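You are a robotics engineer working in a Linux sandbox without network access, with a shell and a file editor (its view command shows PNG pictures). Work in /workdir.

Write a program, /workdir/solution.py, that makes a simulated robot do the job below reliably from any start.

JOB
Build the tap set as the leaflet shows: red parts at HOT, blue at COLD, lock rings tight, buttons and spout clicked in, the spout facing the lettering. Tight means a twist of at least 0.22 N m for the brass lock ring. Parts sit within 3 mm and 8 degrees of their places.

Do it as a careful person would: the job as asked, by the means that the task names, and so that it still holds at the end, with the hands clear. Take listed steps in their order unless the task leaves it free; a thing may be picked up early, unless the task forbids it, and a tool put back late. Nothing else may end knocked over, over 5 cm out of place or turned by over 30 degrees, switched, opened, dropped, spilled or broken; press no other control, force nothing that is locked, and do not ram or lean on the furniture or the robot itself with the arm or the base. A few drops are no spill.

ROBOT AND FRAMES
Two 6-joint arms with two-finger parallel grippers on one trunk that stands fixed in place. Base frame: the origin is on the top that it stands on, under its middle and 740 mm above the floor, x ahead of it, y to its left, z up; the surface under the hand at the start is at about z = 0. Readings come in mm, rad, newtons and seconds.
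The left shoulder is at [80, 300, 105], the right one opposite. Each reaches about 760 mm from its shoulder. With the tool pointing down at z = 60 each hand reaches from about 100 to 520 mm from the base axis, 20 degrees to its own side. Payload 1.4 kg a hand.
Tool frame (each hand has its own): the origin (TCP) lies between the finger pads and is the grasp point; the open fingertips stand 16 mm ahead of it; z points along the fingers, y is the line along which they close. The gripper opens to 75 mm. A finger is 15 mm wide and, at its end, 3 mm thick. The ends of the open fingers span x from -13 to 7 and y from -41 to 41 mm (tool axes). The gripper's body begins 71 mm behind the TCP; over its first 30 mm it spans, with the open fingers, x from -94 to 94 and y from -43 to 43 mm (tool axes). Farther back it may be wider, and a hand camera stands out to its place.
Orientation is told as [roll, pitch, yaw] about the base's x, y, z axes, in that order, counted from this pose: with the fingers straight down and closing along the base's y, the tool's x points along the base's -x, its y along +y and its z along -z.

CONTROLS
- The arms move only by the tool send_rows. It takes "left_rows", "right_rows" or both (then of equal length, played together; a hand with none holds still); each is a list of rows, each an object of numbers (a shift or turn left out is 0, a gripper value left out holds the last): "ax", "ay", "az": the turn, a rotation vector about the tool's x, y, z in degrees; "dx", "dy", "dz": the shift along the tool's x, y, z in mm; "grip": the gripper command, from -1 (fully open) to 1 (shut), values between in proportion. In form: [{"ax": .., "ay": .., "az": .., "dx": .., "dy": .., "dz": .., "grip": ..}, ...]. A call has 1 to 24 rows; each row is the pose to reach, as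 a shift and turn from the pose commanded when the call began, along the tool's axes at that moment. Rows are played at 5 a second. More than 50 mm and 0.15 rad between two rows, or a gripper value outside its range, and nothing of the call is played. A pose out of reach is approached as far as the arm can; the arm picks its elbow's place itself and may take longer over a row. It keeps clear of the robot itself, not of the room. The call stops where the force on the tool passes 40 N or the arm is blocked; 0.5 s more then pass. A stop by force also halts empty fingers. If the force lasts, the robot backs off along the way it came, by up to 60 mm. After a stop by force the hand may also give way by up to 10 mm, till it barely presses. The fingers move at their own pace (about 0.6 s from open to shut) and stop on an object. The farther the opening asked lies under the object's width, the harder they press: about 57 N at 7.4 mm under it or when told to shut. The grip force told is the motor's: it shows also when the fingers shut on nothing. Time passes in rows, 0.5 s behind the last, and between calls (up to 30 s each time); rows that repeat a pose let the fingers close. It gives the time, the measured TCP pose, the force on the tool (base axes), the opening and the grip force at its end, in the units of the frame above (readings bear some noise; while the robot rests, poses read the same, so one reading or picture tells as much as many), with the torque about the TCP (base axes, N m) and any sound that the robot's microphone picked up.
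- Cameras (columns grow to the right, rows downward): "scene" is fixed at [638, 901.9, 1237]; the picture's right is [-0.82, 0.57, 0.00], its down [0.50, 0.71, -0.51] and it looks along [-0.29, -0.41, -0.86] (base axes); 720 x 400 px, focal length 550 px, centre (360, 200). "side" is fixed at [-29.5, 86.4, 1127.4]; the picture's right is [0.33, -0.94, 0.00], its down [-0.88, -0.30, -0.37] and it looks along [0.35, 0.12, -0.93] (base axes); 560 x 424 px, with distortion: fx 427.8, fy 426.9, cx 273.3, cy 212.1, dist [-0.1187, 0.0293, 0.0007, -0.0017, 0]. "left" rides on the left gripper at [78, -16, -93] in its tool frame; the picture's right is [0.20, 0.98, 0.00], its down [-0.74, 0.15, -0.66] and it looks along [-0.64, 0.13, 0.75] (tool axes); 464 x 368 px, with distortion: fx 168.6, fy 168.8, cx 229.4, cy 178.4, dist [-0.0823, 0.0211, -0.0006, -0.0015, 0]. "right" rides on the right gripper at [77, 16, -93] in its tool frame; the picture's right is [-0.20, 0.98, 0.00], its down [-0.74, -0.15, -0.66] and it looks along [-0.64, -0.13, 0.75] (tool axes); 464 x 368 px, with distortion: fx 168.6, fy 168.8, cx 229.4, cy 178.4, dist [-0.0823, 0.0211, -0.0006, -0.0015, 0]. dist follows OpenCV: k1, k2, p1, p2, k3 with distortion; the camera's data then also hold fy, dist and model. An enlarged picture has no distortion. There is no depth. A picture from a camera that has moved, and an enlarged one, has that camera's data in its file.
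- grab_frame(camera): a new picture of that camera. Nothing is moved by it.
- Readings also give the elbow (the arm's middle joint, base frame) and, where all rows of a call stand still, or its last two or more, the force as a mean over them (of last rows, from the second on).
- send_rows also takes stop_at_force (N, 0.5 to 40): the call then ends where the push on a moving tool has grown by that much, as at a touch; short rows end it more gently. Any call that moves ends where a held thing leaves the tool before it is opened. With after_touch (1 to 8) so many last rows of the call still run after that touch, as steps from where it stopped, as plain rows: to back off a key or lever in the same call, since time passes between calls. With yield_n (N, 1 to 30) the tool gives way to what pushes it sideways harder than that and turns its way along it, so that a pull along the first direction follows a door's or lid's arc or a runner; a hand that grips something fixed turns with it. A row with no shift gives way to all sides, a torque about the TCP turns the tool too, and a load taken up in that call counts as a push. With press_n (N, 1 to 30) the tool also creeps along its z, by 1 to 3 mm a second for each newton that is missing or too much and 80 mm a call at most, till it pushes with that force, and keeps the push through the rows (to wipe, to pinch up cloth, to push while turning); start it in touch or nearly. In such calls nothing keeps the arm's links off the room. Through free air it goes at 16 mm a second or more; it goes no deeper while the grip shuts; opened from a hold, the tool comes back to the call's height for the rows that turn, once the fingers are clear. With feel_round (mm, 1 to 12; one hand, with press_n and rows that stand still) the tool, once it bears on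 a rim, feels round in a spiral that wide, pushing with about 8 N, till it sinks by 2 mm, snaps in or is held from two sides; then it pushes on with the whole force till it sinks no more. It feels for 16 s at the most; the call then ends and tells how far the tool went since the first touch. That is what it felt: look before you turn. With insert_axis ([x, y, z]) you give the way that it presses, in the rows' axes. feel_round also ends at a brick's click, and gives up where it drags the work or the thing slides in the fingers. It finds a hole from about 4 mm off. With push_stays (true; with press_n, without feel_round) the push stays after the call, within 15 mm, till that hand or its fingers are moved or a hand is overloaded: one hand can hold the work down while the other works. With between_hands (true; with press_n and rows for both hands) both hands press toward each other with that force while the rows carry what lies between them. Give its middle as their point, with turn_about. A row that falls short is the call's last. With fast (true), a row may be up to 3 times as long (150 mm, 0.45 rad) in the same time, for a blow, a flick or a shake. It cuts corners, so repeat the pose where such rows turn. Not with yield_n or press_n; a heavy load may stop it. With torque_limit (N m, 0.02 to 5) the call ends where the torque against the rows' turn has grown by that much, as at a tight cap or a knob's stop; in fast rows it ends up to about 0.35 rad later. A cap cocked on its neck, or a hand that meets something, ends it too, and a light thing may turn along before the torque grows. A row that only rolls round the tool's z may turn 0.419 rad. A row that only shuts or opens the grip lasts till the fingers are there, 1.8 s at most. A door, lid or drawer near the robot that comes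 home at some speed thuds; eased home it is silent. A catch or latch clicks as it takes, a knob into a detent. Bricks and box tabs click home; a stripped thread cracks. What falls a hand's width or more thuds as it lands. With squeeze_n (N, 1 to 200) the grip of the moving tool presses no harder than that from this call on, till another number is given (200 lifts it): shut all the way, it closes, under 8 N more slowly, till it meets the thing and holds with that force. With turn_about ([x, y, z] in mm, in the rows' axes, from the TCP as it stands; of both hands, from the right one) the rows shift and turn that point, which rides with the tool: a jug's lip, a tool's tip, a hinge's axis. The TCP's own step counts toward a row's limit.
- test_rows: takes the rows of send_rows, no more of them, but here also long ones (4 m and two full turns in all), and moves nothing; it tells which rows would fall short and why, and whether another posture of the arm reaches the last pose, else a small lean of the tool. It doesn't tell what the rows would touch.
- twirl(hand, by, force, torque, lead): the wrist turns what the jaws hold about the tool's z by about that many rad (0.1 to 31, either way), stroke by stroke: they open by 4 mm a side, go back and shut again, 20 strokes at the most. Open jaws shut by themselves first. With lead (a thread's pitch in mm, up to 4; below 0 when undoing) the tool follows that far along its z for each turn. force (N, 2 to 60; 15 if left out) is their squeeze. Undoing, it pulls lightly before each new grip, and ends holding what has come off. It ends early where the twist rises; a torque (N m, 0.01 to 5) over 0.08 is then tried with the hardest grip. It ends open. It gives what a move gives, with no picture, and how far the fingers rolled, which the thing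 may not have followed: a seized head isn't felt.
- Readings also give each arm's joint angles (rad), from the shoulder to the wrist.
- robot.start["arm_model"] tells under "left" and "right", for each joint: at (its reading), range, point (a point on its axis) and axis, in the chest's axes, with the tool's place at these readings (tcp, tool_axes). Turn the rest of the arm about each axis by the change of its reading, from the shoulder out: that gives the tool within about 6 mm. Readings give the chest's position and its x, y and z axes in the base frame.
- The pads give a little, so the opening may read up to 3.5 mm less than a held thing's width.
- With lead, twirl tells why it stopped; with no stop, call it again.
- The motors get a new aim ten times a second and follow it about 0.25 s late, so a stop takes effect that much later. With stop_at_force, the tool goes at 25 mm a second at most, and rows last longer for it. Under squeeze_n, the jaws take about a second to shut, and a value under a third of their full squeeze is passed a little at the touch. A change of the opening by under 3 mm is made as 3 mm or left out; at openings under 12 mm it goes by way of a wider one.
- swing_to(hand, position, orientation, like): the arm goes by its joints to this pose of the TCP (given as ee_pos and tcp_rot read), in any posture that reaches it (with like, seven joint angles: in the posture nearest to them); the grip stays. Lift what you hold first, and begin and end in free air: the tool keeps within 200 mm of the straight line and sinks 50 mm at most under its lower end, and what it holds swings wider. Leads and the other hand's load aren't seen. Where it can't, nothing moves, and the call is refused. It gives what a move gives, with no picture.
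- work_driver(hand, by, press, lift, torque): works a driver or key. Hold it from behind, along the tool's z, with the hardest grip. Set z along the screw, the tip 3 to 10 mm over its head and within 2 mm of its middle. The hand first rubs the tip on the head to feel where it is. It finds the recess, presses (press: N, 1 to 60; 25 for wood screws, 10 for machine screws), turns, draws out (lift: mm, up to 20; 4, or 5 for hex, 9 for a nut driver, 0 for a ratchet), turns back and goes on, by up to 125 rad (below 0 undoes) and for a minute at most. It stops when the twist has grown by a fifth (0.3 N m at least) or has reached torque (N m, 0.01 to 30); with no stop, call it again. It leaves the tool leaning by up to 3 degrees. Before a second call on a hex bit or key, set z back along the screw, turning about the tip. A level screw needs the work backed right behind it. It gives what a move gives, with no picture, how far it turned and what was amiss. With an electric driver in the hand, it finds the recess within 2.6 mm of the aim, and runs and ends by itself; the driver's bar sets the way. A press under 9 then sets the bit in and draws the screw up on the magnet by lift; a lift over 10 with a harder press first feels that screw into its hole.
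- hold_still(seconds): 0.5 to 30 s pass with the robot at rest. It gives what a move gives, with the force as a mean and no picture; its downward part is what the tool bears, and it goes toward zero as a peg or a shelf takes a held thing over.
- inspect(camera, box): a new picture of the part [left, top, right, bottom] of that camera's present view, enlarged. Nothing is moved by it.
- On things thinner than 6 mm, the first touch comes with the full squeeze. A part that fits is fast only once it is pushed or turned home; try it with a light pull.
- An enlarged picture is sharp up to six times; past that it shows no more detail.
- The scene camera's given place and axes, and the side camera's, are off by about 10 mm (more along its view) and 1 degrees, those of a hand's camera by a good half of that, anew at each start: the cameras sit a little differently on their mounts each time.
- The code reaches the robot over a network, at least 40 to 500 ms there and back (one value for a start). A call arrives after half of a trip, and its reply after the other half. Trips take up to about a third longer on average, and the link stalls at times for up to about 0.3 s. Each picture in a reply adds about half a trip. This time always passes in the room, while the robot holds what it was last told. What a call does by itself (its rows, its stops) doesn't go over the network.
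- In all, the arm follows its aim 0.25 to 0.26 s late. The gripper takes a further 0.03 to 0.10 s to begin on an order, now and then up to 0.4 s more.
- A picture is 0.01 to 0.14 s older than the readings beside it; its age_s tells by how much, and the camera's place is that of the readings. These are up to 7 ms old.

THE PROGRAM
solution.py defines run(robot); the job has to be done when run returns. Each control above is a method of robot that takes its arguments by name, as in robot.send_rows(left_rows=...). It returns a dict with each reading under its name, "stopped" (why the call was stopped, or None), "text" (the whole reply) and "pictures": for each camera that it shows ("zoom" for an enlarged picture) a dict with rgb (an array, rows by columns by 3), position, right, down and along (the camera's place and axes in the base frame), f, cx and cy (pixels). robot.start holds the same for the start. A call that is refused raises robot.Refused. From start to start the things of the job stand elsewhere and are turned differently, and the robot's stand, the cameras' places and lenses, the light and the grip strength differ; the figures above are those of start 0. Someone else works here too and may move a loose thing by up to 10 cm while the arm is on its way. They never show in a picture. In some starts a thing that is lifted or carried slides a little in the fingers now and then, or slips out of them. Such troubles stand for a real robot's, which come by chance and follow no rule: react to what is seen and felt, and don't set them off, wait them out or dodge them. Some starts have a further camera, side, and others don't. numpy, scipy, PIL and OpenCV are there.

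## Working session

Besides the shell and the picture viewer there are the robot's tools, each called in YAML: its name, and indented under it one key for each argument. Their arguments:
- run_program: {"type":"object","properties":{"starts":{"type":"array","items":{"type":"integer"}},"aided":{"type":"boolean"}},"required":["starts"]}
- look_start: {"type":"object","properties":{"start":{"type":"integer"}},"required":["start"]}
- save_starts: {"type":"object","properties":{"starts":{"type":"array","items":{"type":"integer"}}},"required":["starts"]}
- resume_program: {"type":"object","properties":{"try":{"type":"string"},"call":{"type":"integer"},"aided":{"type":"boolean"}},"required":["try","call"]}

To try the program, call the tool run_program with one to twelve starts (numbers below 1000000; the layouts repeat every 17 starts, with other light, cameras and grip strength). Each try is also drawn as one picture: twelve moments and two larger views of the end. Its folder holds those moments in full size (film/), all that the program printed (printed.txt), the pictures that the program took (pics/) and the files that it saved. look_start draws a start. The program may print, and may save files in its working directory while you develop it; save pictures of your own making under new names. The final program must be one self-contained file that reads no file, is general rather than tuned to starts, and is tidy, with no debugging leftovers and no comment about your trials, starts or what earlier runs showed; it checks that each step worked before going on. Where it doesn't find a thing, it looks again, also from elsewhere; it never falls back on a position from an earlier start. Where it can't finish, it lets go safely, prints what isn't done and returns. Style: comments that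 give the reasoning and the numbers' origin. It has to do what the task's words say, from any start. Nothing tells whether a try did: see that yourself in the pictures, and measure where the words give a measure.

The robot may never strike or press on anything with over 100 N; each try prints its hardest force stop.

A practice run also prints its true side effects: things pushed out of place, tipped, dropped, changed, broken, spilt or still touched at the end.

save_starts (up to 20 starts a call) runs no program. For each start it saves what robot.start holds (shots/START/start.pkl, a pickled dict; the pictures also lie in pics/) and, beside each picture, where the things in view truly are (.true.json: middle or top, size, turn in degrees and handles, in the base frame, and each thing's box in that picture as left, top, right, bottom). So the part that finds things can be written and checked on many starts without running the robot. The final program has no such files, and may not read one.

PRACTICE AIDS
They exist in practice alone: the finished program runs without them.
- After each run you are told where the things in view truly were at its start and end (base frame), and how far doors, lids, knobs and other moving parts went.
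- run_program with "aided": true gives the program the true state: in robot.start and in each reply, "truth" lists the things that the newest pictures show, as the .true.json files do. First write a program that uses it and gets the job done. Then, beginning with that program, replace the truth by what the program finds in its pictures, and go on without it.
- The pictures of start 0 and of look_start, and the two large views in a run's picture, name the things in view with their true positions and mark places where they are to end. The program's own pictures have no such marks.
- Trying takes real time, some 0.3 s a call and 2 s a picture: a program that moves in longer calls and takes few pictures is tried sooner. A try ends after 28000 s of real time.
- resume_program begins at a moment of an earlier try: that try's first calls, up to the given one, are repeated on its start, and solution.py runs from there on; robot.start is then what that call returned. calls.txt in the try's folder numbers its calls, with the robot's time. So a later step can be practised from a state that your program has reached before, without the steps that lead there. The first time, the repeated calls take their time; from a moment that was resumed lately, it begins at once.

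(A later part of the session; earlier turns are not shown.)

```bash
cd /workdir && cat src/i_work.py
```

```text
# ----------------------------------------------------------------------------------------------
# Taking parts and setting them down
# ----------------------------------------------------------------------------------------------

FULL_GRIP = 200


class Picker(Finder):
    """Takes parts, carries them and sets them down."""

    def pinpoint(self, arm, thing, span=14):
        """Update a thing's pose, and return it just as this arm's camera sees it from close by. Moves are aimed
        at that pose, so the calibration's remaining errors drop out."""
        view, others = zoom_on(arm, thing.shape, thing.pose, span), self.near(thing.middle, thing)
        about = shift(*thing.middle)
        upright = abs(thing.pose[2, 2]) > 0.99
        yaws = {0: [0], 90: np.arange(-40, 45, 10)}.get(thing.kind.period if upright else 360, [-8, -4, 0, 4, 8])
        guesses = about @ turn('z', yaws) @ inv(about) @ thing.pose
        # Far out and close to the foot, the calibration misses heights by 6 mm. A standing part is held upright
        # in the fit: seen from above, its top and its foot would else be taken for one another.
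        slack = [3, 3, 1.5, 0.3, 0.3, 5] if upright and thing.kind is not SPOUT else [3, 3, 3, 3, 3, 5]
        offsets = grid((span, 1), (span, 1), (0, 1))
        fit = finest(best_fit(thing.shape, shift(z=z) @ guesses, offsets, view, slack, others=others)
                     for z in (0, -6, 6))
        if thing.kind is SPOUT and fit.quality < 0.65:      # it may lean at any angle
            second = refit_spout(self.cover(view, thing), Heights(self.standing(thing)), thing.pose, others)
            fit = finest([fit, Fit(SPOUT.shape, second.pose, [view], [3] * 6, others=others)])
        elif thing.kind is not SPOUT and thing.fallen:      # from afar, one way up may pass for another
            ray = unit(thing.middle - view.eye)
            second = finest(find_resting(thing.kind, rest, view, ray, thing.level, others) for rest in thing.kind.rests)
            fit = second if second.quality > fit.quality + 0.02 else fit
        self.note('seen', thing, view, fit)
        if fit.quality < GOOD_FIT:
            raise Trouble('the %s is not where it was' % thing.kind.name)
        thing.pose = shift(z=thing.level) @ thing.kind.grounded(fit.pose)      # a picture tells heights worst
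        return fit.pose

    def look_in_hand(self, arm):
        """Measure how the part sits in the fingers: it may have slid along the pads or turned between them. The
        pads leave it little freedom in the other ways, except that the spout's round tube can roll."""
        thing = arm.load
        if not holds(arm):
            raise Trouble('the %s is not in the fingers' % thing.kind.name)
        view = zoom_on(arm, thing.shape, arm.pose @ arm.held, 8)
        spread = [4, 1, 4, 6, 8, 6] if thing.kind is SPOUT else [3, 0.7, 3, 1.2, 4, 0.7 if thing.kind in VALVES else 3]
        pinch, others = view.hand @ shift(z=TIP / 2), self.near(view.hand[:3, 3])
        fit = likeliest_fit(thing.shape, view.hand @ arm.held, pinch, np.array(spread), view, others)
        self.note('held', thing, view, fit)
        arm.held = inv(view.hand) @ fit.pose

    def go_over(self, arm, thing, tool, opening):
        """Bring the open fingers to the doorstep of this pose at a thing, if the robot allows the pose. It counts
        as failed till the work there is done."""
        self.busy = arm, thing
        self.failed_grips.append((arm, tool))
        self.log('grip', arm.name, thing.kind.name, thing.middle, 'lean', angle(tool[:3, 2], -UP), 'opening', opening)
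        arm.set_grip(opening)
        self.log('spare', arm.spare(arm.motors(tool), opening))
        return self.travel(arm, backed(arm, tool, HOVER), arm.inward(tool))

    def go_in(self, arm, goal):
        """From its doorstep, go to a pose among things."""
        arm.settle(backed(arm, goal, HOVER - 10), 1.5, 2)
        arm.reach(goal)
        self.log('in', gap(goal, arm.pose))
        if norm(gap(arm.pose, goal)[:3]) > 4:
            raise Trouble('the fingers met something on their way')

    def approach(self, arm, thing, tool, opening):
        """Go to the doorstep of this pose of the tool, which is given in a thing's frame, and look at the thing.
        Returns its pose as seen, or None if the plan needs thinking over, as when it lies much differently."""
        planned = thing.pose @ tool
        if not self.go_over(arm, thing, planned, opening):
            return None
        seen = self.pinpoint(arm, thing)
        change = gap(planned, thing.pose @ tool)
        if norm(change[:3]) > 9 or norm(change[3:]) > 7:
            self.failed_grips.pop()
            return None
        return seen if arm.allows([backed(arm, seen @ tool, HOVER - 10), seen @ tool]) else None

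    def close_on(self, arm, thing, seen, number):
        """From close by, go to a grip on a thing at the pose where it was seen, and shut the fingers."""
        before, after, _, width, _ = (values[number] for values in thing.kind.grips)
        self.go_in(arm, seen @ before)
        # The pads centre the part and set it square; the hand's other errors stay in the grip.
        arm.held = step(gap(arm.pose, seen @ before) * [1, 0, 1, 0, 1, 0]) @ inv(after)
        arm.set_grip(0, squeeze_n=FULL_GRIP)
        if not width - 4 < arm.opening < width + 2.5:      # the pads give by up to 3.5 mm
            raise Trouble('the fingers shut to %.0f mm on the %s' % (arm.opening, thing.kind.name))
        arm.load = thing
        self.failed_grips.pop()

    def take(self, arm, thing, number):
        """Take a part and lift it. False if the grip needs thinking over."""
        seen = self.approach(arm, thing, thing.kind.grips.before[number], thing.kind.grips.openings[number])
        if seen is None:
            return False
        self.close_on(arm, thing, seen, number)
        self.lift(arm)
        self.look_in_hand(arm)
        return True

    def lift(self, arm):
        """Raise the part in the fingers. One that reaches under the deck is first slid out; one on a seat or in
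        the block, which no short slide frees, rises straight till it is free."""
        heights, shape = self.heights(arm), arm.load.shape
        points = carry(arm.pose @ arm.held, cloud(shape, shape.radius / 15))
        buried = -heights.clearance(np.eye(4), points, 2)
        if buried > 12:
            slides = shift(*grid((24, 3), (24, 3), (0, 1)).T) @ shift(z=2)
            free = (heights.clearance(slides, points, 6) > -8) & (arm.room(slides @ arm.pose) > 2)
            free &= heights.clearance(slides @ arm.pose, hand_cloud(round(arm.opening)), 2) > -3
            if free.any():
                arm.glide(line(arm.pose, min(slides[free], key=norm) @ arm.pose, 4.0))
            elif buried > LIFT - 8:
                arm.glide(line(arm.pose, shift(z=buried + 8 - LIFT) @ arm.pose, 7.0))
        arm.glide(line(arm.pose, raised(arm, arm.pose), 7.0))

    def let_go(self, arm, back, opening=0.0):
        """Open the fingers with no strain left in the arm, and draw them back."""
        arm.glide([arm.pose])
        if arm.load:
            arm.load.pose, arm.load = arm.pose @ arm.held, None
        arm.set_grip(max(opening_for(arm.opening), opening))
        arm.glide(line(arm.pose, backed(arm, arm.pose, back), 9.0))

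    def set_down(self, arm, pose):
        """Set the part in the fingers on the table. The table is felt for, since its height is known to 4 mm only."""
        thing = arm.load
        self.travel(arm, shift(z=LIFT) @ pose @ inv(arm.held))
        self.look_in_hand(arm)
        arm.reach(shift(z=8) @ pose @ inv(arm.held), 2.0)
        self.lower(arm, pose, -8.0, 3.0)
        self.let_go(arm, HOVER)
        thing.pose = thing.kind.grounded(thing.pose)

    def lower(self, arm, frame, bottom, stride=6.0):
        """Lower the part in the fingers over the frame, a stride at a time, which presses with some 4 N at
        most. Returns its height over the frame when it has reached the bottom or stopped sinking."""
        height = height_over(frame, arm)
        while height > bottom + 0.7:
            before, way = height, np.linspace(height, max(height - stride, bottom), 3)[1:]
            arm.glide(shift(z=way) @ frame @ inv(arm.held), push=[0, 1.5])
            height = height_over(frame, arm)
            if before - height < 0.8:
                break
        return height

    def put_aside(self, arm):
        """Set the part in the fingers down at a free place, or else back where it was taken."""
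        thing, back = arm.load, arm.load.pose
        if self.heights(arm).clearance(arm.pose @ arm.held, cloud(thing.shape, thing.shape.radius / 15), 2) < 15:
            self.lift(arm)
        self.look_in_hand(arm)
        poses = self.free_places(thing, self.heights(arm))
        prospects = self.prospects(thing, poses, (), ())
        cost, _, pose = self.resting_place(arm, thing, inv(arm.held)[None], np.zeros(1), poses, prospects)
        self.set_down(arm, pose if np.isfinite(cost) else back)

    def push_out(self, thing, arm, opening, tool, way, slide):
        """Slide a part as best_push has planned it."""
        behind = inv(thing.pose) @ tool
        seen = self.approach(arm, thing, behind, opening)
        if seen is not None:
            tool = shift(*(seen @ behind)[:3, 3] - tool[:3, 3]) @ tool
            self.go_in(arm, tool)
            arm.glide([*line(tool, shift(*way) @ tool, 3.0), shift(*way - 2 * unit(way)) @ tool])
            self.log('pushed', gap(shift(*way) @ tool, arm.pose))
            thing.pose = shift(*slide) @ thing.pose
            arm.glide(line(arm.pose, backed(arm, arm.pose, HOVER), 9.0))

    def fetch(self, kind, y):
        """Get a part of this kind into the main hand with a grip that can fit it. A part that lies too far,
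        on its side or hemmed in is first moved, by either hand, to where it lies better."""
        for _ in range(12):
            thing = self.loose(kind, self.deck @ shift(y=y))
            cost, number = self.direct_grip(thing, y)
            toppled = kind is not SPOUT and thing.pose[2, 2] < 0.95
            cost += 150 * toppled      # a hand that leans far fits a part less surely
            # An easy grip costs some 30. A move has its own risks, so it has to save a good deal.
            detour = np.inf
            if cost > 100:
                detour, arm, other_number, pose = self.way_up(thing) if toppled else self.better_place(thing, y)
            least = min(cost, detour + 50)
            push = self.best_push(thing) if least > (1000 if toppled else 170) else (np.inf,)
            self.log('costs', cost, detour, push[0])
            if push[0] < least:
                self.log('push', push[2], push[5], angle(push[3][:3, 2], -UP))
                self.push_out(thing, *push[1:])
            elif detour + 50 < cost:
                self.log('move to', pose[:3, 3], angle(pose[:3, 2], UP))
                if self.take(arm, thing, other_number):
                    self.set_down(arm, pose)
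                    if toppled and pose[2, 2] < 0.999:      # it falls or rolls to some rest
                        self.search_anew(thing)
                    self.park(self.other(self.main))
            elif number is None:
                self.busy = self.main, thing
                raise Trouble('neither hand can take the %s where it lies' % kind.name)
            elif self.take(self.main, thing, number):
                return thing
        raise Trouble('no grip on the %s lets it be fitted' % kind.name)


def holds(arm):
    return arm.opening > arm.load.kind.grips.widths.min() - 4


def height_over(frame, arm):
    return (arm.pose @ arm.held)[2, 3] - frame[2, 3]
```

```bash
cd /workdir && cat src/a_core.py
```

```text
import collections
import contextlib
import functools
import itertools

import cv2
import numpy as np
from scipy.optimize import least_squares
from scipy.spatial.transform import Rotation

# ----------------------------------------------------------------------------------------------
# Poses: 4 x 4 matrices, in mm. Most helpers also take stacks of them.
# ----------------------------------------------------------------------------------------------

DOWN = np.diag([-1.0, 1.0, -1.0, 1.0])      # the tool at roll = pitch = yaw = 0


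def shift(x=0.0, y=0.0, z=0.0):
    x, y, z = np.broadcast_arrays(x, y, z)
    T = np.tile(np.eye(4), x.shape + (1, 1))
    T[..., 0, 3], T[..., 1, 3], T[..., 2, 3] = x, y, z
    return T


def turn(axis, degrees):
    a = np.radians(degrees)
    i, j = {'x': (1, 2), 'y': (2, 0), 'z': (0, 1)}[axis]
    T = np.tile(np.eye(4), np.shape(a) + (1, 1))
    T[..., i, i] = T[..., j, j] = np.cos(a)
    T[..., j, i], T[..., i, j] = np.sin(a), -np.sin(a)
    return T


def step(v):
    """The pose for a shift v[:3] in mm and a rotation vector v[3:] in degrees."""
    v = np.asarray(v, float)
    T = shift(v[..., 0], v[..., 1], v[..., 2])
    rotations = Rotation.from_rotvec(v[..., 3:].reshape(-1, 3), degrees=True)
    T[..., :3, :3] = rotations.as_matrix().reshape(v.shape[:-1] + (3, 3))
    return T


def gap(A, B):
    """The step that leads from A to B, along A's axes."""
    D = inv(A) @ B
    return np.concatenate([D[..., :3, 3], Rotation.from_matrix(D[..., :3, :3]).as_rotvec(degrees=True)], axis=-1)


def lever(B):
    """The matrix that turns a small step of a pose A into the step of the pose A @ B."""
    return np.array([gap(B, step(v) @ B) for v in 0.01 * np.eye(6)]).T / 0.01


def carry(T, points):
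    return np.asarray(points, float) @ np.swapaxes(T[..., :3, :3], -1, -2) + (
        T[..., None, :3, 3] if T.ndim > 2 else T[:3, 3])


def lowest(T, points):
    """The height of the lowest of these points in each pose."""
    return np.min(T[..., 2, :3] @ points.T, axis=-1) + T[..., 2, 3]


def unit(v):
    return v / (norm(v, axis=-1, keepdims=True) + 1e-12)


def heading(v):
    return np.degrees(np.arctan2(v[..., 1], v[..., 0]))


def wrap(degrees, period=360.0):
    return (degrees + period / 2) % period - period / 2


def angle(a, b):
    return np.degrees(np.arccos(np.clip(np.sum(unit(a) * unit(b), axis=-1), -1, 1)))


def off_line(points, a, b):
    """How far points are from the line between a and b."""
    shares = np.sum((points - a) * (b - a), axis=-1, keepdims=True) / np.sum((b - a) ** 2, axis=-1, keepdims=True)
    return norm(points - a - np.clip(shares, 0, 1) * (b - a), axis=-1)


def line(A, B, stride=25.0, twist=6.0):
    """Poses on the straight way from A (left out) to B, at most stride mm or twist degrees apart."""
    d = gap(A, B)
    n = int(max(1, np.ceil(norm(d[:3]) / stride), np.ceil(norm(d[3:]) / twist)))
    return np.array([A @ step(d * k / n) for k in range(1, n + 1)])


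def tool_at(point, facing, lean=0.0):
    """The tool with its fingers leaning from straight down toward the heading 'facing'."""
    point = np.asarray(point, float)
    return shift(*np.moveaxis(point, -1, 0)) @ turn('z', facing) @ turn('y', -np.asarray(lean)) @ DOWN


inv = np.linalg.inv
norm = np.linalg.norm
UP = np.array([0.0, 0.0, 1.0])


class Trouble(Exception):
    """A step did not work; the text says what was seen or felt."""


class Stopped(Trouble):
    """The robot ended a move early."""


# The last three come up where a picture or a plan offers nothing to choose from.
MISHAPS = Trouble, ValueError, IndexError, cv2.error


# ----------------------------------------------------------------------------------------------
# Pictures
# ----------------------------------------------------------------------------------------------

def camera_pose(picture):
    T = shift(*picture['position'])
    T[:3, :3] = Rotation.from_matrix(np.c_[picture['right'], picture['down'], picture['along']]).as_matrix()
    return T


class View:
    """A picture. That of a hand's camera keeps the arm's reading, so its place follows the calibration."""

    def __init__(self, picture, arm=None):
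        self.rgb = picture['rgb']
        self.size = np.array(self.rgb.shape[1::-1])
        self.focal = np.array([picture['f'], picture.get('fy', picture['f'])])
        self.centre = np.array([picture['cx'], picture['cy']])
        self.dist = np.array(picture.get('dist', np.zeros(5)), float)
        self.arm, self.pose = arm, camera_pose(picture)
        if arm:
            self.read = self.pose @ inv(arm.told_mount)
            self.opening = arm.opening
            self.update()

    def update(self):
        self.hand = self.arm.true_pose(self.read)
        self.pose = self.hand @ self.arm.mount

    @property
    def eye(self):
        return self.pose[:3, 3]

    def project(self, points):
        """Pixels of points in the base frame; far outside the picture for those out of view."""
        X = (points - self.eye) @ self.pose[:3, :3]
        xy = X[..., :2] / np.maximum(X[..., 2:], 1e-3)
        r2 = np.sum(xy * xy, axis=-1, keepdims=True)
        xy = np.where(r2 < 6.0, xy, 50.0)       # the lens formula folds back beyond the field of view
        if self.dist.any():
            k1, k2, p1, p2, k3 = self.dist
            r2, x, y = np.minimum(r2, 6.0), xy[..., :1], xy[..., 1:]
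            xy = xy * (1 + r2 * (k1 + r2 * (k2 + r2 * k3))) + np.concatenate(
                [2 * p1 * x * y + p2 * (r2 + 2 * x * x), p1 * (r2 + 2 * y * y) + 2 * p2 * x * y], axis=-1)
        return xy * self.focal + self.centre

    def inside(self, pixels, border=3):
        return np.all((pixels >= border) & (pixels <= self.size - 1 - border), axis=-1)

    def rays(self, pixels):
        pixels = np.asarray(pixels, float)
        xy = ((pixels - self.centre) / self.focal).reshape(-1, 1, 2)
        if self.dist.any():
            xy = cv2.undistortPointsIter(xy, np.eye(3), self.dist, None, None, (cv2.TERM_CRITERIA_COUNT, 20, 0))
        d = np.c_[xy.reshape(-1, 2), np.ones(len(xy))] @ self.pose[:3, :3].T
        return unit(d).reshape(pixels.shape[:-1] + (3,))

    def on_ray(self, rays, z):
        return self.eye + rays * ((z - self.eye[2]) / np.minimum(rays[..., 2], -1e-3))[..., None]

    def at_height(self, pixels, z):
        return self.on_ray(self.rays(pixels), z)

    def own(self):
        """The hand's own parts in this view, as (shape, pose)."""
        return hand_parts(self.hand, self.opening)

    def scale(self, point):
        """Pixels a millimetre at this point."""
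        return self.focal[0] / max((point - self.eye) @ self.pose[:3, 2], 10.0)


# ----------------------------------------------------------------------------------------------
# The arms
# ----------------------------------------------------------------------------------------------

# Measured on the arms: how far each joint trails its aim (degrees, at a reach of 200 mm), and its stiffness
# (N m a degree).
FRICTION = np.array([0.2, 0.33, 0.25, 0.28, 0.25, 0.25])
STIFFNESS = np.radians([80, 80, 80, 10, 10, 10])
# Fitted, within 5 mm, to where test_rows says that the left hand would meet the robot's body: balls (x, y, z, radius)
# for the gripper and for a finger, which stay 40 mm from the upper arm's axis, from a rod along the foot's plate
# and, less exactly, from one along the camera pole, which stands between the arms and leans back.
GRIPPER_BALLS = np.array([(91, -23, -129, 19), (73, -17, -111, 25), (-76, 0, -96, 55), (-7, 36, -83, 19),
                          (-13, -13, -82, 36)])
FINGER_BALLS = np.array([(1, 1, 3, 15), (0, 10, -38, 19), (-1, 19, -66, 18), (-52, -5, -61, 41)])
PLATE_ROD = np.array([(0, -67, 37), (0, 67, 37)])
POLE_ROD = np.array([(10, 0, 25), (-200, 0, 560)])


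def as_rows(start, poses):
    """The rows that lead from the start through these poses. A turn that grows past half a circle is counted on."""
    rows = [np.zeros(6)]
    for row in gap(start, np.asarray(poses)):
        other_way = row - np.r_[0, 0, 0, 360 * unit(row[3:])]
        rows.append(min(row, other_way, key=lambda option: norm(option - rows[-1])))
    return [dict(zip(('dx', 'dy', 'dz', 'ax', 'ay', 'az'), map(float, row))) for row in rows[1:]]


class Link:
    """The robot, with the newest of all its readings and all sounds that it has heard."""

    def __init__(self, robot):
        self.robot, self.readings, self.sounds = robot, dict(robot.start), ''

    def call(self, control, **arguments):
        try:
            reply = getattr(self.robot, control)(**arguments)
        except self.robot.Refused as refusal:
            raise Trouble('%s is refused: %s' % (control, refusal))
        self.readings.update(reply)
        self.sounds += ' %s' % reply['heard'] if reply.get('heard') else ''
        return reply

    @property
    def clicked(self):
        """Whether a catch has snapped in and has not popped out since."""
        return self.sounds.rfind('snap') > self.sounds.rfind('pop')


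class Arm:
    """Kinematics, calibration and moves of one arm. Poses are true ones unless they are called 'read'.

    Joint angles, in degrees, are: heading, shoulder, elbow, wrist pitch, wrist swing, wrist roll.
    """

    def __init__(self, link, name):
        self.link, self.name = link, name
        start = link.robot.start
        model = start['arm_model'][name]
        used = [i for i, (low, high) in enumerate(model['range']) if high > low]
        points = np.array(model['point'])[used] + start['chest position']
        axes = unit(np.array(model['axis'])[used])
        tool = shift(*(np.array(model['tcp']) + start['chest position']))
        tool[:3, :3] = Rotation.from_matrix(np.array(model['tool_axes']).T).as_matrix()
        # The last two axes meet in the wrist's centre, so the joints can be solved in closed form.
        wrist = points[4] + axes[4] * ((points[5] - points[4]) @ axes[4])
        self.base = np.r_[points[0][:2], points[1][2]]
        self.shoulder = norm(points[1] - self.base)
        self.links = [norm(points[2] - points[1]), norm(points[3] - points[2]), norm(wrist - points[3])]
        self.wrist = carry(inv(tool), wrist)
        at = self.joints(tool)
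        sense = np.sign(np.sum(self.chain(at)[2] * axes, axis=1))
        room = np.degrees(np.array(model['range'])[used] - np.array(model['at'])[used, None])
        self.limits = np.sort(at[:, None] + sense[:, None] * room, axis=1)
        self.side = np.sign(self.base[1])
        self.first, self.command, self.sag = self.read, self.read, np.zeros(6)
        self.load = self.held = None      # the thing in the fingers, and its pose in the tool's frame
        self.neighbour = self.skeleton(self.read) * [1, -1, 1]      # the other arm's, as it waits
        self.told_mount = inv(self.read) @ camera_pose(start['pictures'][name])
        self.set_errors(np.zeros(21))

    # -- kinematics

    def chain(self, q):
        """The tool's pose, and a point on each joint's axis and that axis."""
        q = np.moveaxis(np.asarray(q, float), -1, 0)
        frames = [shift(*self.base) @ turn('z', q[0])]
        frames.append(frames[-1] @ shift(x=self.shoulder) @ turn('y', q[1]))
        frames.append(frames[-1] @ shift(z=self.links[0]) @ turn('y', q[2]))
        frames.append(frames[-1] @ shift(z=self.links[1]) @ turn('y', q[3]))
        frames.append(frames[-1] @ shift(z=self.links[2]) @ turn('x', q[4]))
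        frames.append(frames[-1] @ turn('z', q[5]))
        points = np.stack([f[..., :3, 3] for f in frames], axis=-2)
        axes = np.stack([f[..., :3, k] for f, k in zip(frames, (2, 1, 1, 1, 0, 2))], axis=-2)
        return frames[-1] @ shift(*-self.wrist), points, axes

    def joints(self, T):
        """The joint angles for a pose, elbow up; beyond the arm's length, those of the arm stretched toward it."""
        centre = T[..., :3, :3] @ self.wrist + T[..., :3, 3] - self.base
        first = heading(centre)
        R = turn('z', -first) @ T
        pitch = np.arctan2(R[..., 0, 2], R[..., 2, 2]) % (2 * np.pi)
        swing = -np.arcsin(np.clip(R[..., 1, 2], -1, 1))
        roll = np.arctan2(R[..., 1, 0], R[..., 1, 1])
        upper, fore, hand = self.links
        out = norm(centre[..., :2], axis=-1) - self.shoulder - hand * np.sin(pitch)
        high = centre[..., 2] - hand * np.cos(pitch)
        elbow = np.arccos(np.clip((out ** 2 + high ** 2 - upper ** 2 - fore ** 2) / (2 * upper * fore), -1, 1))
        shoulder = np.arctan2(out, high) - np.arctan2(fore * np.sin(elbow), upper + fore * np.cos(elbow))
        rest = np.degrees([shoulder, elbow, pitch - shoulder - elbow, swing, roll])
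        return np.stack([first, *rest], axis=-1)

    def skeleton(self, T):
        """The foot's lower end, the shoulder, the elbow, the wrist's two joints and the TCP."""
        points = self.chain(self.joints(T))[1]
        points[..., 0, 2], points[..., 5, :] = 0, T[..., :3, 3]
        return points

    def room(self, T, opening=40.0):
        """Degrees that the motor nearest to its end has left in this true pose. An elbow bent by under 24
        degrees counts as at its end, since the arm then swings instead of coming to rest. Also counted, in
        like measure, is the room before the robot refuses to come nearer to itself."""
        q = self.motors(T)
        ends = np.minimum(q - self.limits[:, 0], self.limits[:, 1] - q).min(axis=-1)
        elbow, body, other = 0.7 * (q[..., 2] - 24), 0.6 * (self.spare(q, opening) + 2), 0.25 * (self.apart(T) - 85)
        return np.min([ends, elbow, body, other], axis=0)

    def spare(self, q, opening):
        """How much nearer the robot would let the hand come to its body."""
        tool, joints, _ = self.chain(q)
        finger = FINGER_BALLS + [0, opening / 2, 0, 0]
        balls = np.vstack([GRIPPER_BALLS * [1, self.side, 1, 1], finger, finger * [1, -1, 1, 1]])
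        upper_arms = [(joints[..., 1:2, :], joints[..., 2:3, :]), self.neighbour[1:3]]
        rods = upper_arms + [PLATE_ROD + self.base * [1, 1, 0], PLATE_ROD + self.neighbour[0], POLE_ROD]
        points = carry(tool, balls[:, :3])
        return np.min([off_line(points, *rod) - balls[:, 3] for rod in rods], axis=(0, -1)) - 40

    def apart(self, T):
        """How far the hand stays from the axes of the other arm's forearm and hand. As test_rows tells, the robot
        wants 90 to 130 mm."""
        points = carry(T, [(-60, 0, -90), (78, 0, -93), (0, 0, -40), self.wrist])
        axes = zip(self.neighbour[2:-1], self.neighbour[3:])
        return np.min([off_line(points, a, b) + [0, 0, 20, -25] for a, b in axes], axis=(0, -1))

    def friction(self, q):
        """The shoulder's friction grows with the weight's lever; that of the other joints hardly changes."""
        reach = norm(self.chain(q)[0][:2, 3] - self.base[:2])
        return FRICTION * [1, max(reach / 200, 1), 1, 1, 1, 1]

    # -- calibration

    def set_errors(self, errors):
        """Six of the camera's mount, the six motors' zeros, the give of four joints, five of the arm's foot."""
        self.errors = errors
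        self.mount = self.told_mount @ step(errors[:6])
        self.foot = shift(*self.base[:2]) @ step(np.r_[errors[16:], 0]) @ shift(*-self.base[:2])

    def joint_errors(self, q):
        # A joint gives in proportion to the weight's lever about it. The masses (kg) of upper arm,
        # forearm, wrist and gripper are rough: their scale goes into the fitted give (degrees a N m).
        tool, points, axes = self.chain(q)
        masses = ((1.2, (points[..., 1, :] + points[..., 2, :]) / 2, 2),
                  (1.0, (points[..., 2, :] + points[..., 3, :]) / 2, 3),
                  (0.4, points[..., 4, :], 4),
                  (0.9, points[..., 5, :] + 70 * tool[..., :3, 2], 6))
        torque = np.zeros(np.shape(q))
        for kg, centre, carried_by in masses:
            levers = np.cross(centre[..., None, :] - points, -UP)
            torque += kg * 9.81e-3 * np.sum(levers * axes, axis=-1) * (np.arange(6) < carried_by)
        return self.errors[6:12] + np.r_[0, self.errors[12:16], 0] * torque

    def true_pose(self, read):
        q = self.joints(read)
        return self.foot @ self.chain(q + self.joint_errors(q))[0]

    def motors(self, true):
        """The angles that the motors read in this true pose."""
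        q = self.joints(inv(self.foot) @ true)
        return q - self.joint_errors(q - self.joint_errors(q))

    # -- readings

    @property
    def read(self):
        readings = self.link.readings
        T = shift(*readings[self.name + '_ee_pos'])
        T[:3, :3] = Rotation.from_euler('xyz', readings[self.name + '_tcp_rot']).as_matrix()
        return T @ DOWN

    @property
    def pose(self):
        return self.true_pose(self.read)

    @property
    def opening(self):
        return self.link.readings[self.name + '_opening']

    def lens(self, pose=None):
        """A view for working out pixels only: that of the camera with the hand in this pose."""
        view = View(self.link.robot.start['pictures'][self.name])
        view.pose = (self.pose if pose is None else pose) @ self.mount
        return view

    def look(self):
        return View(self.link.call('grab_frame', camera=self.name)['pictures'][self.name], self)

    def zoom(self, box):
        box = [int(round(v)) for v in np.clip(box, 0, np.tile(self.lens().size, 2))]
        return View(self.link.call('inspect', camera=self.name, box=box)['pictures']['zoom'], self)

    # -- moves

    def play(self, goals, rest=0, **options):
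        """Command these read poses, in as many rows as they need, and rest some rows at the last."""
        reads = [self.command]
        for T in goals:
            reads.extend(line(reads[-1], T, 45.0, 8.2))      # a row may be 50 mm and 8.6 degrees long
        reads += reads[-1:] * rest
        part, later = reads[1:25], reads[25:]
        reply = self.link.call('send_rows', **{self.name + '_rows': as_rows(self.command, part)}, **options)
        self.command = part[-1]
        if reply['stopped']:
            self.anchor()
            raise Stopped('the %s arm stopped: %s' % (self.name, reply['stopped']))
        if any('out of reach' in key for key in reply):      # by a little, or only on the way, this does no harm
            self.anchor()
            if norm(gap(self.read, part[-1])[:3]) > (60 if later else 12):
                raise Stopped('the %s arm cannot get there' % self.name)
        if later:
            self.play(later, **options)

    def allows(self, poses):
        """Whether the robot would let the hand go through these true poses: it knows its own body best."""
        reads = self.chain(self.motors(np.asarray(poses)))[0][::-((len(poses) - 1) // 24 + 1)][::-1]
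        with contextlib.suppress(Trouble):
            reply = self.link.call('test_rows', **{self.name + '_rows': as_rows(self.command, reads)})
            return 'fall short' not in reply['text']
        return False

    def inward(self, pose):
        """The pose 3 mm nearer to the nearest part of the robot's body. That is the one to ask the robot about,
        since it does not tell of the last 3 mm that it leaves out."""
        ways = (np.array([self.base, self.neighbour[0], POLE_ROD[0]]) - pose[:3, 3]) * [1, 1, 0]
        return shift(*3 * unit(min(ways, key=norm))) @ pose

    def aim(self, angles, **options):
        limited = np.clip(angles, *(self.limits + [0.5, -0.5]).T)
        self.play(self.chain(limited)[0], **options)

    def follow(self, poses, rest=2):
        """Go through true poses, then let the soft joints come to rest for some rows."""
        self.aim(self.motors(np.asarray(poses)) + self.sag, rest=rest)

    def settle(self, goal, within=0.8, tries=3):
        """Come to rest close to a true pose, in free air. A sway that dies away leaves each joint in
        the middle of its friction; what is left then is the arm's sag, which later aims allow for."""
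        q = self.motors(goal)
        sways = np.multiply.outer([1, -0.85, 0.7, -0.55, 0.4, -0.25, 0, 0], 2.2 * self.friction(q))
        for _ in range(tries):
            self.aim(q + self.sag + sways)
            self.sag = np.clip(self.sag + 0.6 * (q - self.joints(self.read)), -1.5, 1.5)
            if norm(gap(self.pose, goal)[:3]) < within:
                break

    def glide(self, poses, push=0.0, point=None, **options):
        """Follow true poses closely: each joint is aimed ahead by its friction. With a push (N, straight
        down through the point) each is also aimed as far beyond as that force will bend it back."""
        q = self.motors(np.asarray(poses))
        ahead = self.friction(q[-1]) * np.tanh(np.diff(q, axis=0, prepend=[self.joints(self.read)]) / 0.15)
        tool, points, axes = self.chain(q[-1])
        at = tool[:3, 3] if point is None else carry(inv(self.foot), point)
        bend = np.sum(np.cross(at - points, -UP) * axes, axis=-1) / 1000 / STIFFNESS
        aims = q + self.sag + ahead + np.multiply.outer(np.broadcast_to(push, len(q)), bend)
        return self.aim([*aims, aims[-1]], **options)

    def reach(self, goal, within=0.9):
        """Go straight to a true pose near things, where there is no room to sway."""
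        self.glide(line(self.pose, goal, 8.0, 4.0))
        for _ in range(4):
            if not within < norm(gap(self.pose, goal)[:3]) < 10:      # farther off, something is in the way
                break
            self.sag = np.clip(self.sag + 0.3 * (self.motors(goal) - self.joints(self.read)), -1.5, 1.5)
            self.glide([goal])

    def anchor(self):
        """Make the commanded pose known again after a stop, by commanding the pose that is read."""
        readings, read = self.link.readings, self.read
        with contextlib.suppress(Trouble):
            self.link.call('swing_to', hand=self.name, position=readings[self.name + '_ee_pos'],
                           orientation=readings[self.name + '_tcp_rot'], like=readings[self.name + '_joint angles'])
        self.command = read

    def joint_way(self, A, B, stride=35.0):
        """Poses from A to B with all joints turning evenly, which stays within their ranges."""
        a, b = self.joints(A), self.joints(B)
        coarse = self.chain(np.linspace(a, b, 6))[0]
        length = sum(max(norm(d[:3]) / stride, norm(d[3:]) / 7.0) for d in map(gap, coarse[:-1], coarse[1:]))
        return self.chain(np.linspace(a, b, int(length) + 2)[1:])[0]

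    def set_grip(self, opening, **options):
        row = {'grip': float(np.clip(1 - 2 * opening / 75.0, -1, 1))}
        return self.link.call('send_rows', **{self.name + '_rows': [row, row]}, **options)

    def around(self, facing, reach, z, lean, roll=0.0):
        """A pose given from this arm's base; headings count toward the arm's own side."""
        a = np.radians(facing * self.side)
        point = np.stack([self.base[0] + reach * np.cos(a), self.base[1] + reach * np.sin(a), z + 0 * a], axis=-1)
        return tool_at(point, facing * self.side, lean) @ turn('z', roll)

    def bones(self, poses):
        """Points on the axes of the upper arm's far half, of the forearm and of the wrist's motor, which stands
        out by some 100 mm, with the hand in these poses."""
        _, points, axes = self.chain(self.joints(poses))
        shares = np.array([0.5, 0.75, 1, 1.2, 1.4, 1.6, 1.8, 2])
        links = np.maximum(1 - np.abs(shares[:, None] - np.arange(3)), 0) @ points[..., 1:4, :]
        return np.concatenate([links, points[..., 4:5, :] - axes[..., 4:5, :] * [[33], [66]]], axis=-2)

    def limbs(self, pose):
        """The upper arm and the forearm with the hand in this pose, as (shape, pose)."""
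        _, points, axes = self.chain(self.joints(pose))
        ways = unit(points[2:4] - points[1:3])
        frames = shift(*points[1:3].T)
        frames[:, :3, :3] = np.stack([np.cross(axes[1:3], ways), axes[1:3], ways], axis=-1)
        return [(LIMB, frame) for frame in frames]
```

```bash
cd /workdir && cat src/b_things.py && cat dev/full.py dev/devlog.py dev/lg.sh
```

```text
# ----------------------------------------------------------------------------------------------
# Models of the hand and of the things; their sizes are measured in enlarged pictures
# ----------------------------------------------------------------------------------------------

# The finger's sections from its root to its tip, for the finger on the +y side with its pad at y = 0.
FINGER = [(-92, 9, 3.2, 29, -66), (-92, 8.2, 2.8, 25, -58), (-62, 7.8, 2.5, 22.6, -55), (-25.8, 7.4, -0.4, 6.3, -15.2),
          (-7.1, 7.7, -0.4, 1.75, 9.7), (-4, 5.5, -0.4, 1.7, 11.7)]
TIP = 14.0      # the fingers touch a table this far ahead of the TCP, a little beyond what is seen of them
HULL = [*FINGER[:2], *FINGER[3:5], (*FINGER[4][:4], TIP)]      # as it meets things: the notch in its back gives no room
MIRROR = np.diag([1.0, -1.0, 1.0, 1.0])
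BODY = block(-92, 12, -43, 43, -130, -68, DARK)
CAMERA = block(64, 100, -32, 32, -120, -82, DARK)
WRIST = block(-90, 2, -45, 45, -215, -130, DARK)
LIMB = lathe([(0, -50), (55, -50), (55, 300), (0, 300)], DARK, 12)


@functools.lru_cache(64)
def fingers(opening, sections=len(FINGER)):
    finger = prism(FINGER[-sections:], DARK).moved(shift(y=opening / 2))
    return finger + finger.moved(MIRROR)


def hand_parts(hand, opening):
    return [(fingers(round(opening, 1)), hand), (BODY, hand)]


# The deck's frame: the origin on its top at the middle seat, x away from the lettering, y toward HOT.
DECK_HEIGHT, SEAT_HEIGHT, SEAT_PITCH = 56.3, 13.0, 100.0
SEAT = lathe([(9.5, 0), (13.55, 0), (13.55, SEAT_HEIGHT), (9.5, SEAT_HEIGHT), (9.5, 0)], BRASS)
DECK = (block(-58.1, 49.5, -159.8, 159.8, -17.4, 0, CREAM)
        + block(-58.1, 49.5, -159.8, -142, -DECK_HEIGHT, -17.4, CREAM)
        + block(-58.1, 49.5, 142, 159.8, -DECK_HEIGHT, -17.4, CREAM)
        + SEAT.moved(shift(y=-SEAT_PITCH)) + SEAT + SEAT.moved(shift(y=SEAT_PITCH)))


def valve_shape(colour):
    body = [(0, 0), (8.1, 0), (8.9, 0.8), (8.9, 7.9), (8.9, 22), (12.5, 22), (12.5, 25), (7, 25), (7, 31.9), (5, 34),
            (5, 44), (0, 44)]
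    return (lathe(body, [colour] * 3 + [BRASS] * 4 + [colour] * 2 + [BRASS] * 2, 32)
            + prism([(-3.5, 3.5, -3.5, 3.5, 44), (-3.5, 3.5, -3.5, 3.5, 63.8), (-2.6, 2.6, -2.6, 2.6, 66.3)], BRASS)
            + lathe([(2.6, 66.3), (2.6, 75.2), (1.8, 76), (0, 76)], BRASS, 16))


def ring_shape():
    return lathe([(16, 0), (17.8, 0), (18, 15), (17, 16), (7.6, 16), (7.6, 13), (14, 13), (14, 0), (16, 0)], BRASS)


def bell_shape():
    outside = [(23, 0), (27, 0), (27, 2.9), (22.4, 5.9), (22.5, 22), (20.8, 27.5), (18.7, 32.3), (16.4, 35),
               (13.4, 36.7), (5.5, 38)]
    inside = [(5.5, 35.5), (12, 34.5), (15, 32.8), (17, 30.5), (19.5, 24), (20, 0), (23, 0)]
    return lathe(outside + inside, CHROME)


def handle_shape():
    hub = [(5.3, 0), (10.2, 0), (10.2, 6.5), (14.8, 7.1), (16.9, 12.9), (16.7, 16.9), (14.6, 21.5), (9.3, 22.5),
           (5.4, 22.5)]
    hole = [[(-k, -k, z), (k, -k, z), (k, k, z), (-k, k, z)]
            for k, z in ((5.5, 22.5), (3.7, 22.5), (3.7, 1.2), (4.7, 0), (5.5, 0))]
    # The flat top mirrors other things than the shoulder round it, so it counts as another metal, with an edge.
    shape = lathe(hub, [GOLD] * 7 + [BRASS], 32) + Shape((np.array(hole, float), [BRASS] + [GOLD] * 3))
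    arm = lathe([(3.9, 13), (5.6, 23.6), (5.2, 25.4), (4, 27), (2.2, 28), (0, 28.3)], CHROME, 16)
    arm = arm.moved(shift(z=14.2) @ turn('y', 90))
    return sum((arm.moved(turn('z', a)) for a in (0, 90, 180, 270)), shape)


def button_shape(colour):
    return lathe([(0, 10), (2.7, 10), (2.7, 1), (3.7, 0), (8.5, 0), (8.5, 11), (7.2, 12.5), (0, 12.5)], colour, 32)


def collar_shape():
    return lathe([(20, 0), (27, 0), (27, 8.9), (18.9, 14), (14.05, 14), (14.05, 0), (20, 0)], GOLD)


SPOUT_RISE, SPOUT_BEND, SPOUT_ARC = 81.7, 39.5, 148.3


def along_spout(degrees):
    """The frame on the spout's tube this far round its bend, with z along the tube."""
    return shift(x=-SPOUT_BEND, z=SPOUT_RISE) @ turn('y', -np.asarray(degrees, float)) @ shift(x=SPOUT_BEND)


def spout_shape():
    spigot = [(0, 0), (7.7, 0)] + [(8.9, z) for z in (1.2, 6.2, 7.8, 13.2, 14.8, 21)]      # with two rubber rings
    foot = lathe(spigot + [(16.3, 21), (16.3, 23), (10.5, 27), (10.5, SPOUT_RISE)],
                 [BRASS] * 3 + [DARK, BRASS] * 2 + [CHROME] * 4, 24)
    circle = carry(turn('z', np.arange(24) * 15), [(10.5, 0, 0)])[:, 0]
    bend = Shape((carry(along_spout(np.linspace(0, SPOUT_ARC, 15)), circle), CHROME))
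    nozzle = lathe([(10.5, 0), (12, 0), (12, 14.3), (0, 14.3)], GOLD, 24).moved(along_spout(SPOUT_ARC))
    return foot + bend + nozzle


def across(z, turns=36):
    """Pinches across a part's axis at this height: frames whose y is the line along which fingers close."""
    return shift(z=z) @ turn('z', np.arange(turns) * 360 / turns)


# The tool's poses in the part's frame before and after the fingers shut, their openings then, and a cost.
Grips = collections.namedtuple('Grips', 'before after openings widths costs')


class Kind:
    """A kind of thing. Its frame has the origin in the middle of its underside, and z up as it is fitted.

    period: the turn about z after which it looks the same, 0 for a round one.
    pinches: where it can be taken, as (frames, width, cost).
    least_bite: how far past a pinch the fingertips have to reach.
    rests: the ways in which it lies still on a table, as (tilt about x, turn about its own z); the usual one first.
    over, home: its height above the deck while it is aimed, and once it is fitted.
    proud: how far above home it may stand when it has entered its seat but is not yet pushed in.
    """

    def __init__(self, name, shape, period, pinches=(), rests=((0, 0),), over=0.0, home=0.0, proud=2.5, least_bite=2):
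        self.name, self.shape, self.period, self.pinches = name, shape, period, pinches
        self.over, self.home, self.proud, self.least_bite = over, home, proud, least_bite
        self.rests = [self.grounded(turn('x', x) @ turn('z', z) @ shift(*-shape.middle)) for x, z in rests]
        self.turns = turn('z', np.arange(0, 360, period if 0 < period < 360 else 10))

    def grounded(self, pose):
        """This pose, raised or lowered till the thing touches the table."""
        return shift(z=-lowest(pose, self.shape.quads[:, 0])) @ pose

    def seen_resting(self, pose, eye, level):
        """This pose, moved along the line of sight, which a picture tells least, till it rests at this level."""
        way = carry(pose, self.shape.middle) - eye
        return shift(*way * (level + self.grounded(pose)[2, 3] - pose[2, 3]) / way[2]) @ pose

    def falls(self):
        """For each whole degree of tilt at which the part may be let go on the table, the tilt at which it comes
        to rest: it rolls the way in which its weight sinks. The opening fingers may nudge it by 8 degrees."""
        tilts, corners = np.arange(181), self.shape.quads[:, 0] - cloud(self.shape, 1.2).mean(axis=0)
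        heights, ends = -lowest(turn('x', tilts) @ turn('z', 45), corners), np.minimum(tilts + 8, 180)
        for _ in tilts:
            around = np.clip(ends + [[-1], [0], [1]], 0, 180)
            ends = around[heights[around].argmin(axis=0), tilts]
        return ends

    def grips(self):
        """All grips that take the part at a pinch and touch it nowhere else. The tips reach 2 to 11 mm past the
        pinch and may be 4 mm off its middle, to get at a part that is hemmed in; a deep bite in the middle is
        safest. As last resorts, the fingers open less, or one finger of the wide open hand draws a squat, round
        part to the other."""
        choices = np.arange(-180, 180, 7.5), np.linspace(self.least_bite, 11, 4), (-4, 0, 4)
        pitch, bite, aside = np.array(list(itertools.product(*choices))).T
        points, found = cloud(self.shape, self.shape.radius / 12), []
        heights, backs, outsides = np.array([(z, x, y) for x, _, _, y, z in HULL]).T
        for frames, width, cost in self.pinches:
            far, is_round = (75 - width) / 2 - 6, self.period == 0
            styles = [(opening_for(width), 0, 0)]      # the opening, how far the part is drawn, and a cost
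            styles += [(round(width + 9), 0, 25)] * is_round + [(75, -far, 60), (75, far, 60)] * (is_round and far > 8)
            for frame in frames:
                tools = frame @ turn('y', -pitch) @ DOWN @ shift(x=aside, z=bite - TIP)
                x, y, z = np.moveaxis(carry(inv(tools), points), -1, 0)
                swept = opening_for(width) / 2 + np.interp(z, heights, outsides) + 2
                beside = (np.abs(y) > width / 2 + 1) & (np.abs(y) < swept)
                fouled = beside & (z < TIP + 1) & (x < 10) & (x > np.interp(z, heights, backs) - 2)
                free = ~np.any(fouled | (z < heights[0] + 6), axis=1)
                for opening, drawn, risk in styles:
                    costs = cost + risk + 2.5 * (11 - bite) + 7 * np.abs(aside)
                    found.append((*np.broadcast_arrays(opening, width, drawn, costs[free]), tools[free]))
        openings, widths, drawn, costs, tools = map(np.concatenate, zip(*found))
        return Grips(tools @ shift(y=drawn), tools, openings, widths, costs)


def opening_for(width):
    return np.minimum(np.round(width + 16), 75)


ANY_WAY_UP = (0, 0), (90, 0), (180, 0)
COLOURS = ('red', RED), ('blue', BLUE)
RED_VALVE, BLUE_VALVE = VALVES = tuple(
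    Kind(name + ' valve', valve_shape(colour), 90, [(across(56, 4), 7, 0), (across(61, 4), 7, 20)],
         rests=((0, 0), (80.3, 0), (101.2, 0)), over=24, home=-8.3) for name, colour in COLOURS)
# The valve's top pin ends 68 mm above the deck, so parts that go over it are aimed from a little higher.
RING = Kind('lock ring', ring_shape(), 0, [(across(9), 36, 0)], rests=ANY_WAY_UP, over=76, home=9.2)
BELL = Kind('bell cover', bell_shape(), 0, [(across(19), 45, 0), (across(1.5, 12), 54, 40)],
            rests=((0, 0), (103, 0), (180, 0)), over=76)
HANDLE = Kind('cross handle', handle_shape(), 90,
              [(across(15.5, 4), 56.6, 0), (turn('z', 45) @ across(15.5, 4), 33.4, 20)],
              rests=((0, 0), (45, 45), (180, 0)), over=76, home=38, least_bite=5)
RED_BUTTON, BLUE_BUTTON = BUTTONS = tuple(
    Kind(name + ' button', button_shape(colour), 0, [(across(8, 72), 17, 0)],
         rests=ANY_WAY_UP, over=76, home=60, proud=4.5) for name, colour in COLOURS)
COLLAR = Kind('collar', collar_shape(), 0, [(across(6.5), 54, 0)], rests=ANY_WAY_UP, over=36)
SPOUT = Kind('spout', spout_shape(), 360,
             [(across(z, 24), 21, 0) for z in (55, 75)]
             + [(along_spout(a) @ across(0, 24), 21, a / 4) for a in range(15, 140, 20)],
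             rests=((93, 0), (-93, 0)), over=26, home=-8, proud=14)
# Before it is pushed home, the spout stands a little higher and leans to its nozzle as far as the seat lets it.
LOOSE_SPOUT = shift(z=SPOUT.home + 12) @ turn('y', -3.6) @ shift(z=-11)
BLOCK = Kind('block', block(-35, 35, -100, 100, 0, 26, WOOD), 180)
HOLE_FLOOR = 5.0      # mm over the table, in the block's holes
LEAFLET = Kind('leaflet', prism([(-210, 210, -96.5, 96, 0), (-210, 210, 90, 96.5, 265)], CREAM), 360)


class Thing:
    def __init__(self, kind, pose, fallen=False):
        self.kind, self.shape, self.pose, self.fallen, self.fitted = kind, kind.shape, pose, fallen, False

    @property
    def level(self):
        """The height of what it rests on."""
        return self.pose[2, 3] - self.kind.grounded(self.pose)[2, 3]

    @property
    def middle(self):
        return carry(self.pose, self.shape.middle)
import sys; sys.path.insert(0,'/workdir/dev')
from devlog import *
import tap
class J(Dev,Fitter): pass
tap.Fitter=J; tap.PATIENCE=2400
@guarded
def run(robot):
    tap.run(robot); print('END',time.process_time(),file=LOG)
import sys,pickle,time,traceback,copy; sys.path.insert(0,'/workdir/dev')
import draw
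from tap import *
KIND={'red valve':RED_VALVE,'blue valve':BLUE_VALVE,'silver bell cover':BELL,'gold cross handle':HANDLE,'gold spout collar':COLLAR,'brass lock ring':RING,'red button':RED_BUTTON,'blue button':BLUE_BUTTON,'silver spout':SPOUT,'valve block':BLOCK,'tap set leaflet':LEAFLET}
LOG=open('log.txt','w',buffering=1)
def fmt(v): return np.array2string(np.array(v,float),precision=2,suppress_small=True,max_line_width=300) if isinstance(v,np.ndarray) or isinstance(v,list) and v and not isinstance(v[0],str) else '%.2f'%v if isinstance(v,(float,np.floating)) else str(v)
def pack(v): return dict(rgb=v.rgb,f=v.focal[0],fy=v.focal[1],cx=v.centre[0],cy=v.centre[1],dist=v.dist,position=v.pose[:3,3],right=v.pose[:3,0],down=v.pose[:3,1],along=v.pose[:3,2],hand=v.hand,opening=v.opening,arm=v.arm.name)
class Dev:
    n=0
    def log(s,*v): print('%4.0f'%s.link.readings['clock'],*map(fmt,v),file=LOG)
    def note(s,tag,thing,view,fit,*more):
        if tag=='map': return pickle.dump((s.deck,[(t.kind.name,t.pose) for t in s.things],[a.errors for a in s.arms]),open('found.pkl','wb'))
        Dev.n+=1; D=dict(tag=tag,deck=s.deck,things=[(t.kind.name,t.pose) for t in s.things])
        if fit is None:
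            D.update(view=pack(thing),more=view if tag=='seed' else view and view[:1]); s.log('#%d'%Dev.n,tag,thing.arm.name,thing.eye.round(),'cpu %.0f'%time.process_time())
        else:
            ref=view.hand@view.arm.held if tag=='held' else thing.pose
            s.log('#%d'%Dev.n,tag,thing.kind.name,fit.quality,*more,fit.pose[:3,3].round() if tag=='try' else gap(ref,fit.pose),*([(inv(view.hand)@fit.pose)[:3,3]] if tag=='held' else []))
            D.update(view=pack(view),name=thing.kind.name,pose=fit.pose,guess=ref,q=fit.quality,more=more)
            cv2.imwrite(f'{Dev.n:03d}_{tag}.jpg',draw.overlay(view,[(thing.shape,fit.pose)],k=1)[::-1,::-1])
        pickle.dump(D,open(f'{Dev.n:03d}.pkl','wb'))
SEEN={}; ARMS=[]
_init=Arm.__init__
def init(self,*a): _init(self,*a); ARMS.append(self)
Arm.__init__=init
_call=Link.call
def call(self,control,**kw):
    r=_call(self,control,**kw)
    for t in (r.get('truth') or []):
        L=SEEN.setdefault(t['name'],[]); c=np.array(t['centre']); two=t['name'] in ('silver bell cover','gold cross handle','brass lock ring')
        o=min(L,key=lambda o:norm(o[0]-c),default=None)
        if o is None or two and norm(o[0]-c)>30: L.append([c,t['yaw'],t['tilt'],self.readings['clock']]); continue
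        if (norm(o[0]-c)>1.8 or abs(t['tilt']-o[2])>3) and not any(a.load and KIND[t['name']] is a.load.kind for a in ARMS) and c[2]<58+80*('leaflet' in t['name'] or 'spout' in t['name']):
            print('%4.0f'%self.readings['clock'],'MOVED',t['name'],o[0],'->',c,'yaw',o[1],t['yaw'],'tilt',t['tilt'],'since %.0f'%o[3],file=LOG)
        o[:]=c,t['yaw'],t['tilt'],self.readings['clock']
    if control=='test_rows' and 'fall short' in r['text']: print('%4.0f'%self.readings['clock'],'REFUSED',sys._getframe(2).f_code.co_name,len(list(kw.values())[0]),r['text'].replace('\n',' ')[:420],file=LOG)
    if control not in ('inspect','grab_frame','test_rows'):
        odd={k:v for k,v in r.items() if (not k.startswith(('left','right','chest','clock','text','pictures','truth','stopped in','hardest','stops so far')) or 'reach' in k) and v is not None}
        if odd: print('%4.0f'%r.get('clock',0),'>>',control,str(odd)[:400],file=LOG)
    return r
Link.call=call
MOV=open('moves.txt','w',buffering=1)
_play=Arm.play
def play(self,goals,rest=0,**o):
    want=goals[-1]
    try: _play(self,goals,rest,**o)
    finally:
        R=self.link.readings
        print('%4.0f'%R['clock'],self.name[0],sys._getframe(2).f_code.co_name,sys._getframe(3).f_code.co_name,len(goals),'at',fmt(self.pose[:3,3].round(1)),'q',fmt(self.joints(self.read).round()),'cmd-read',fmt(self.joints(want)-self.joints(self.read)),'F',fmt(R[self.name+'_ft_force']),file=MOV)
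Arm.play=play
def guarded(f):
    def g(robot):
        try: f(robot)
        except BaseException: traceback.print_exc(file=LOG); print('CRASH')
    return g

class Proxy:
    def __init__(s,robot,n): s.r=robot; s.start=pickle.load(open(f'/workdir/shots/{n}/start.pkl','rb'))
    def __getattr__(s,k): return getattr(s.r,k)
BY={k.name:k for k in KIND.values()}
def resumed(J,robot,run,number,held=None):
    """A job object as it stood at picture 'number' of an earlier run (held: number of the last 'held' picture)."""
    j=J(Proxy(robot,int(run.split('start')[1])))
    D=pickle.load(open(f'/workdir/runs/{run}/{number:03d}.pkl','rb')); F=pickle.load(open(f'/workdir/runs/{run}/found.pkl','rb'))
    j.link.readings.update(robot.start); j.deck=D['deck']; j.choose(j.arms[int(j.deck[1,3]<0)]); j.hot_side=1
    for a,e in zip(j.arms,F[2]): a.set_errors(e); a.anchor()
    j.things=[Thing(BY[n],p) for n,p in D['things']]
    for t in j.things:
        g=gap(j.deck,t.pose); t.fitted=abs(g[0])<0.01 and min(abs(g[1]-y) for y in (-100,0,100))<0.01 and t.kind is not SPOUT
    if held:
        H=pickle.load(open(f'/workdir/runs/{run}/{held:03d}.pkl','rb')); a=j.arms[H['view']['arm']=='right']
        a.load=[t for t in j.things if t.kind.name==H['name'] and not t.fitted][0]; a.held=inv(H['view']['hand'])@H['pose']
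    return j
def tr(j,name='silver spout'):
    r=j.link.call('grab_frame',camera='scene')
    return [(t['centre'],t['yaw'],t['tilt']) for t in r['truth'] if t['name']==name]
#!/bin/bash
# lg.sh run [starts]: short account of each try
r=$1; shift
for d in $(ls -d /workdir/runs/${r}_start* | sort -t t -k3 -n); do s=${d##*start}; [ -n "$1" ] && [[ ! " $* " =~ " $s " ]] && continue
echo "== $s"; grep -E "TROUBLE|NO LOOK|>> |Error|END|turn spout|MOVED (valve block|tap set)" $d/log.txt | grep -v -E "torque grew|'heard': 'snap'" | cut -c1-220 | head -${N:-14}; done
```

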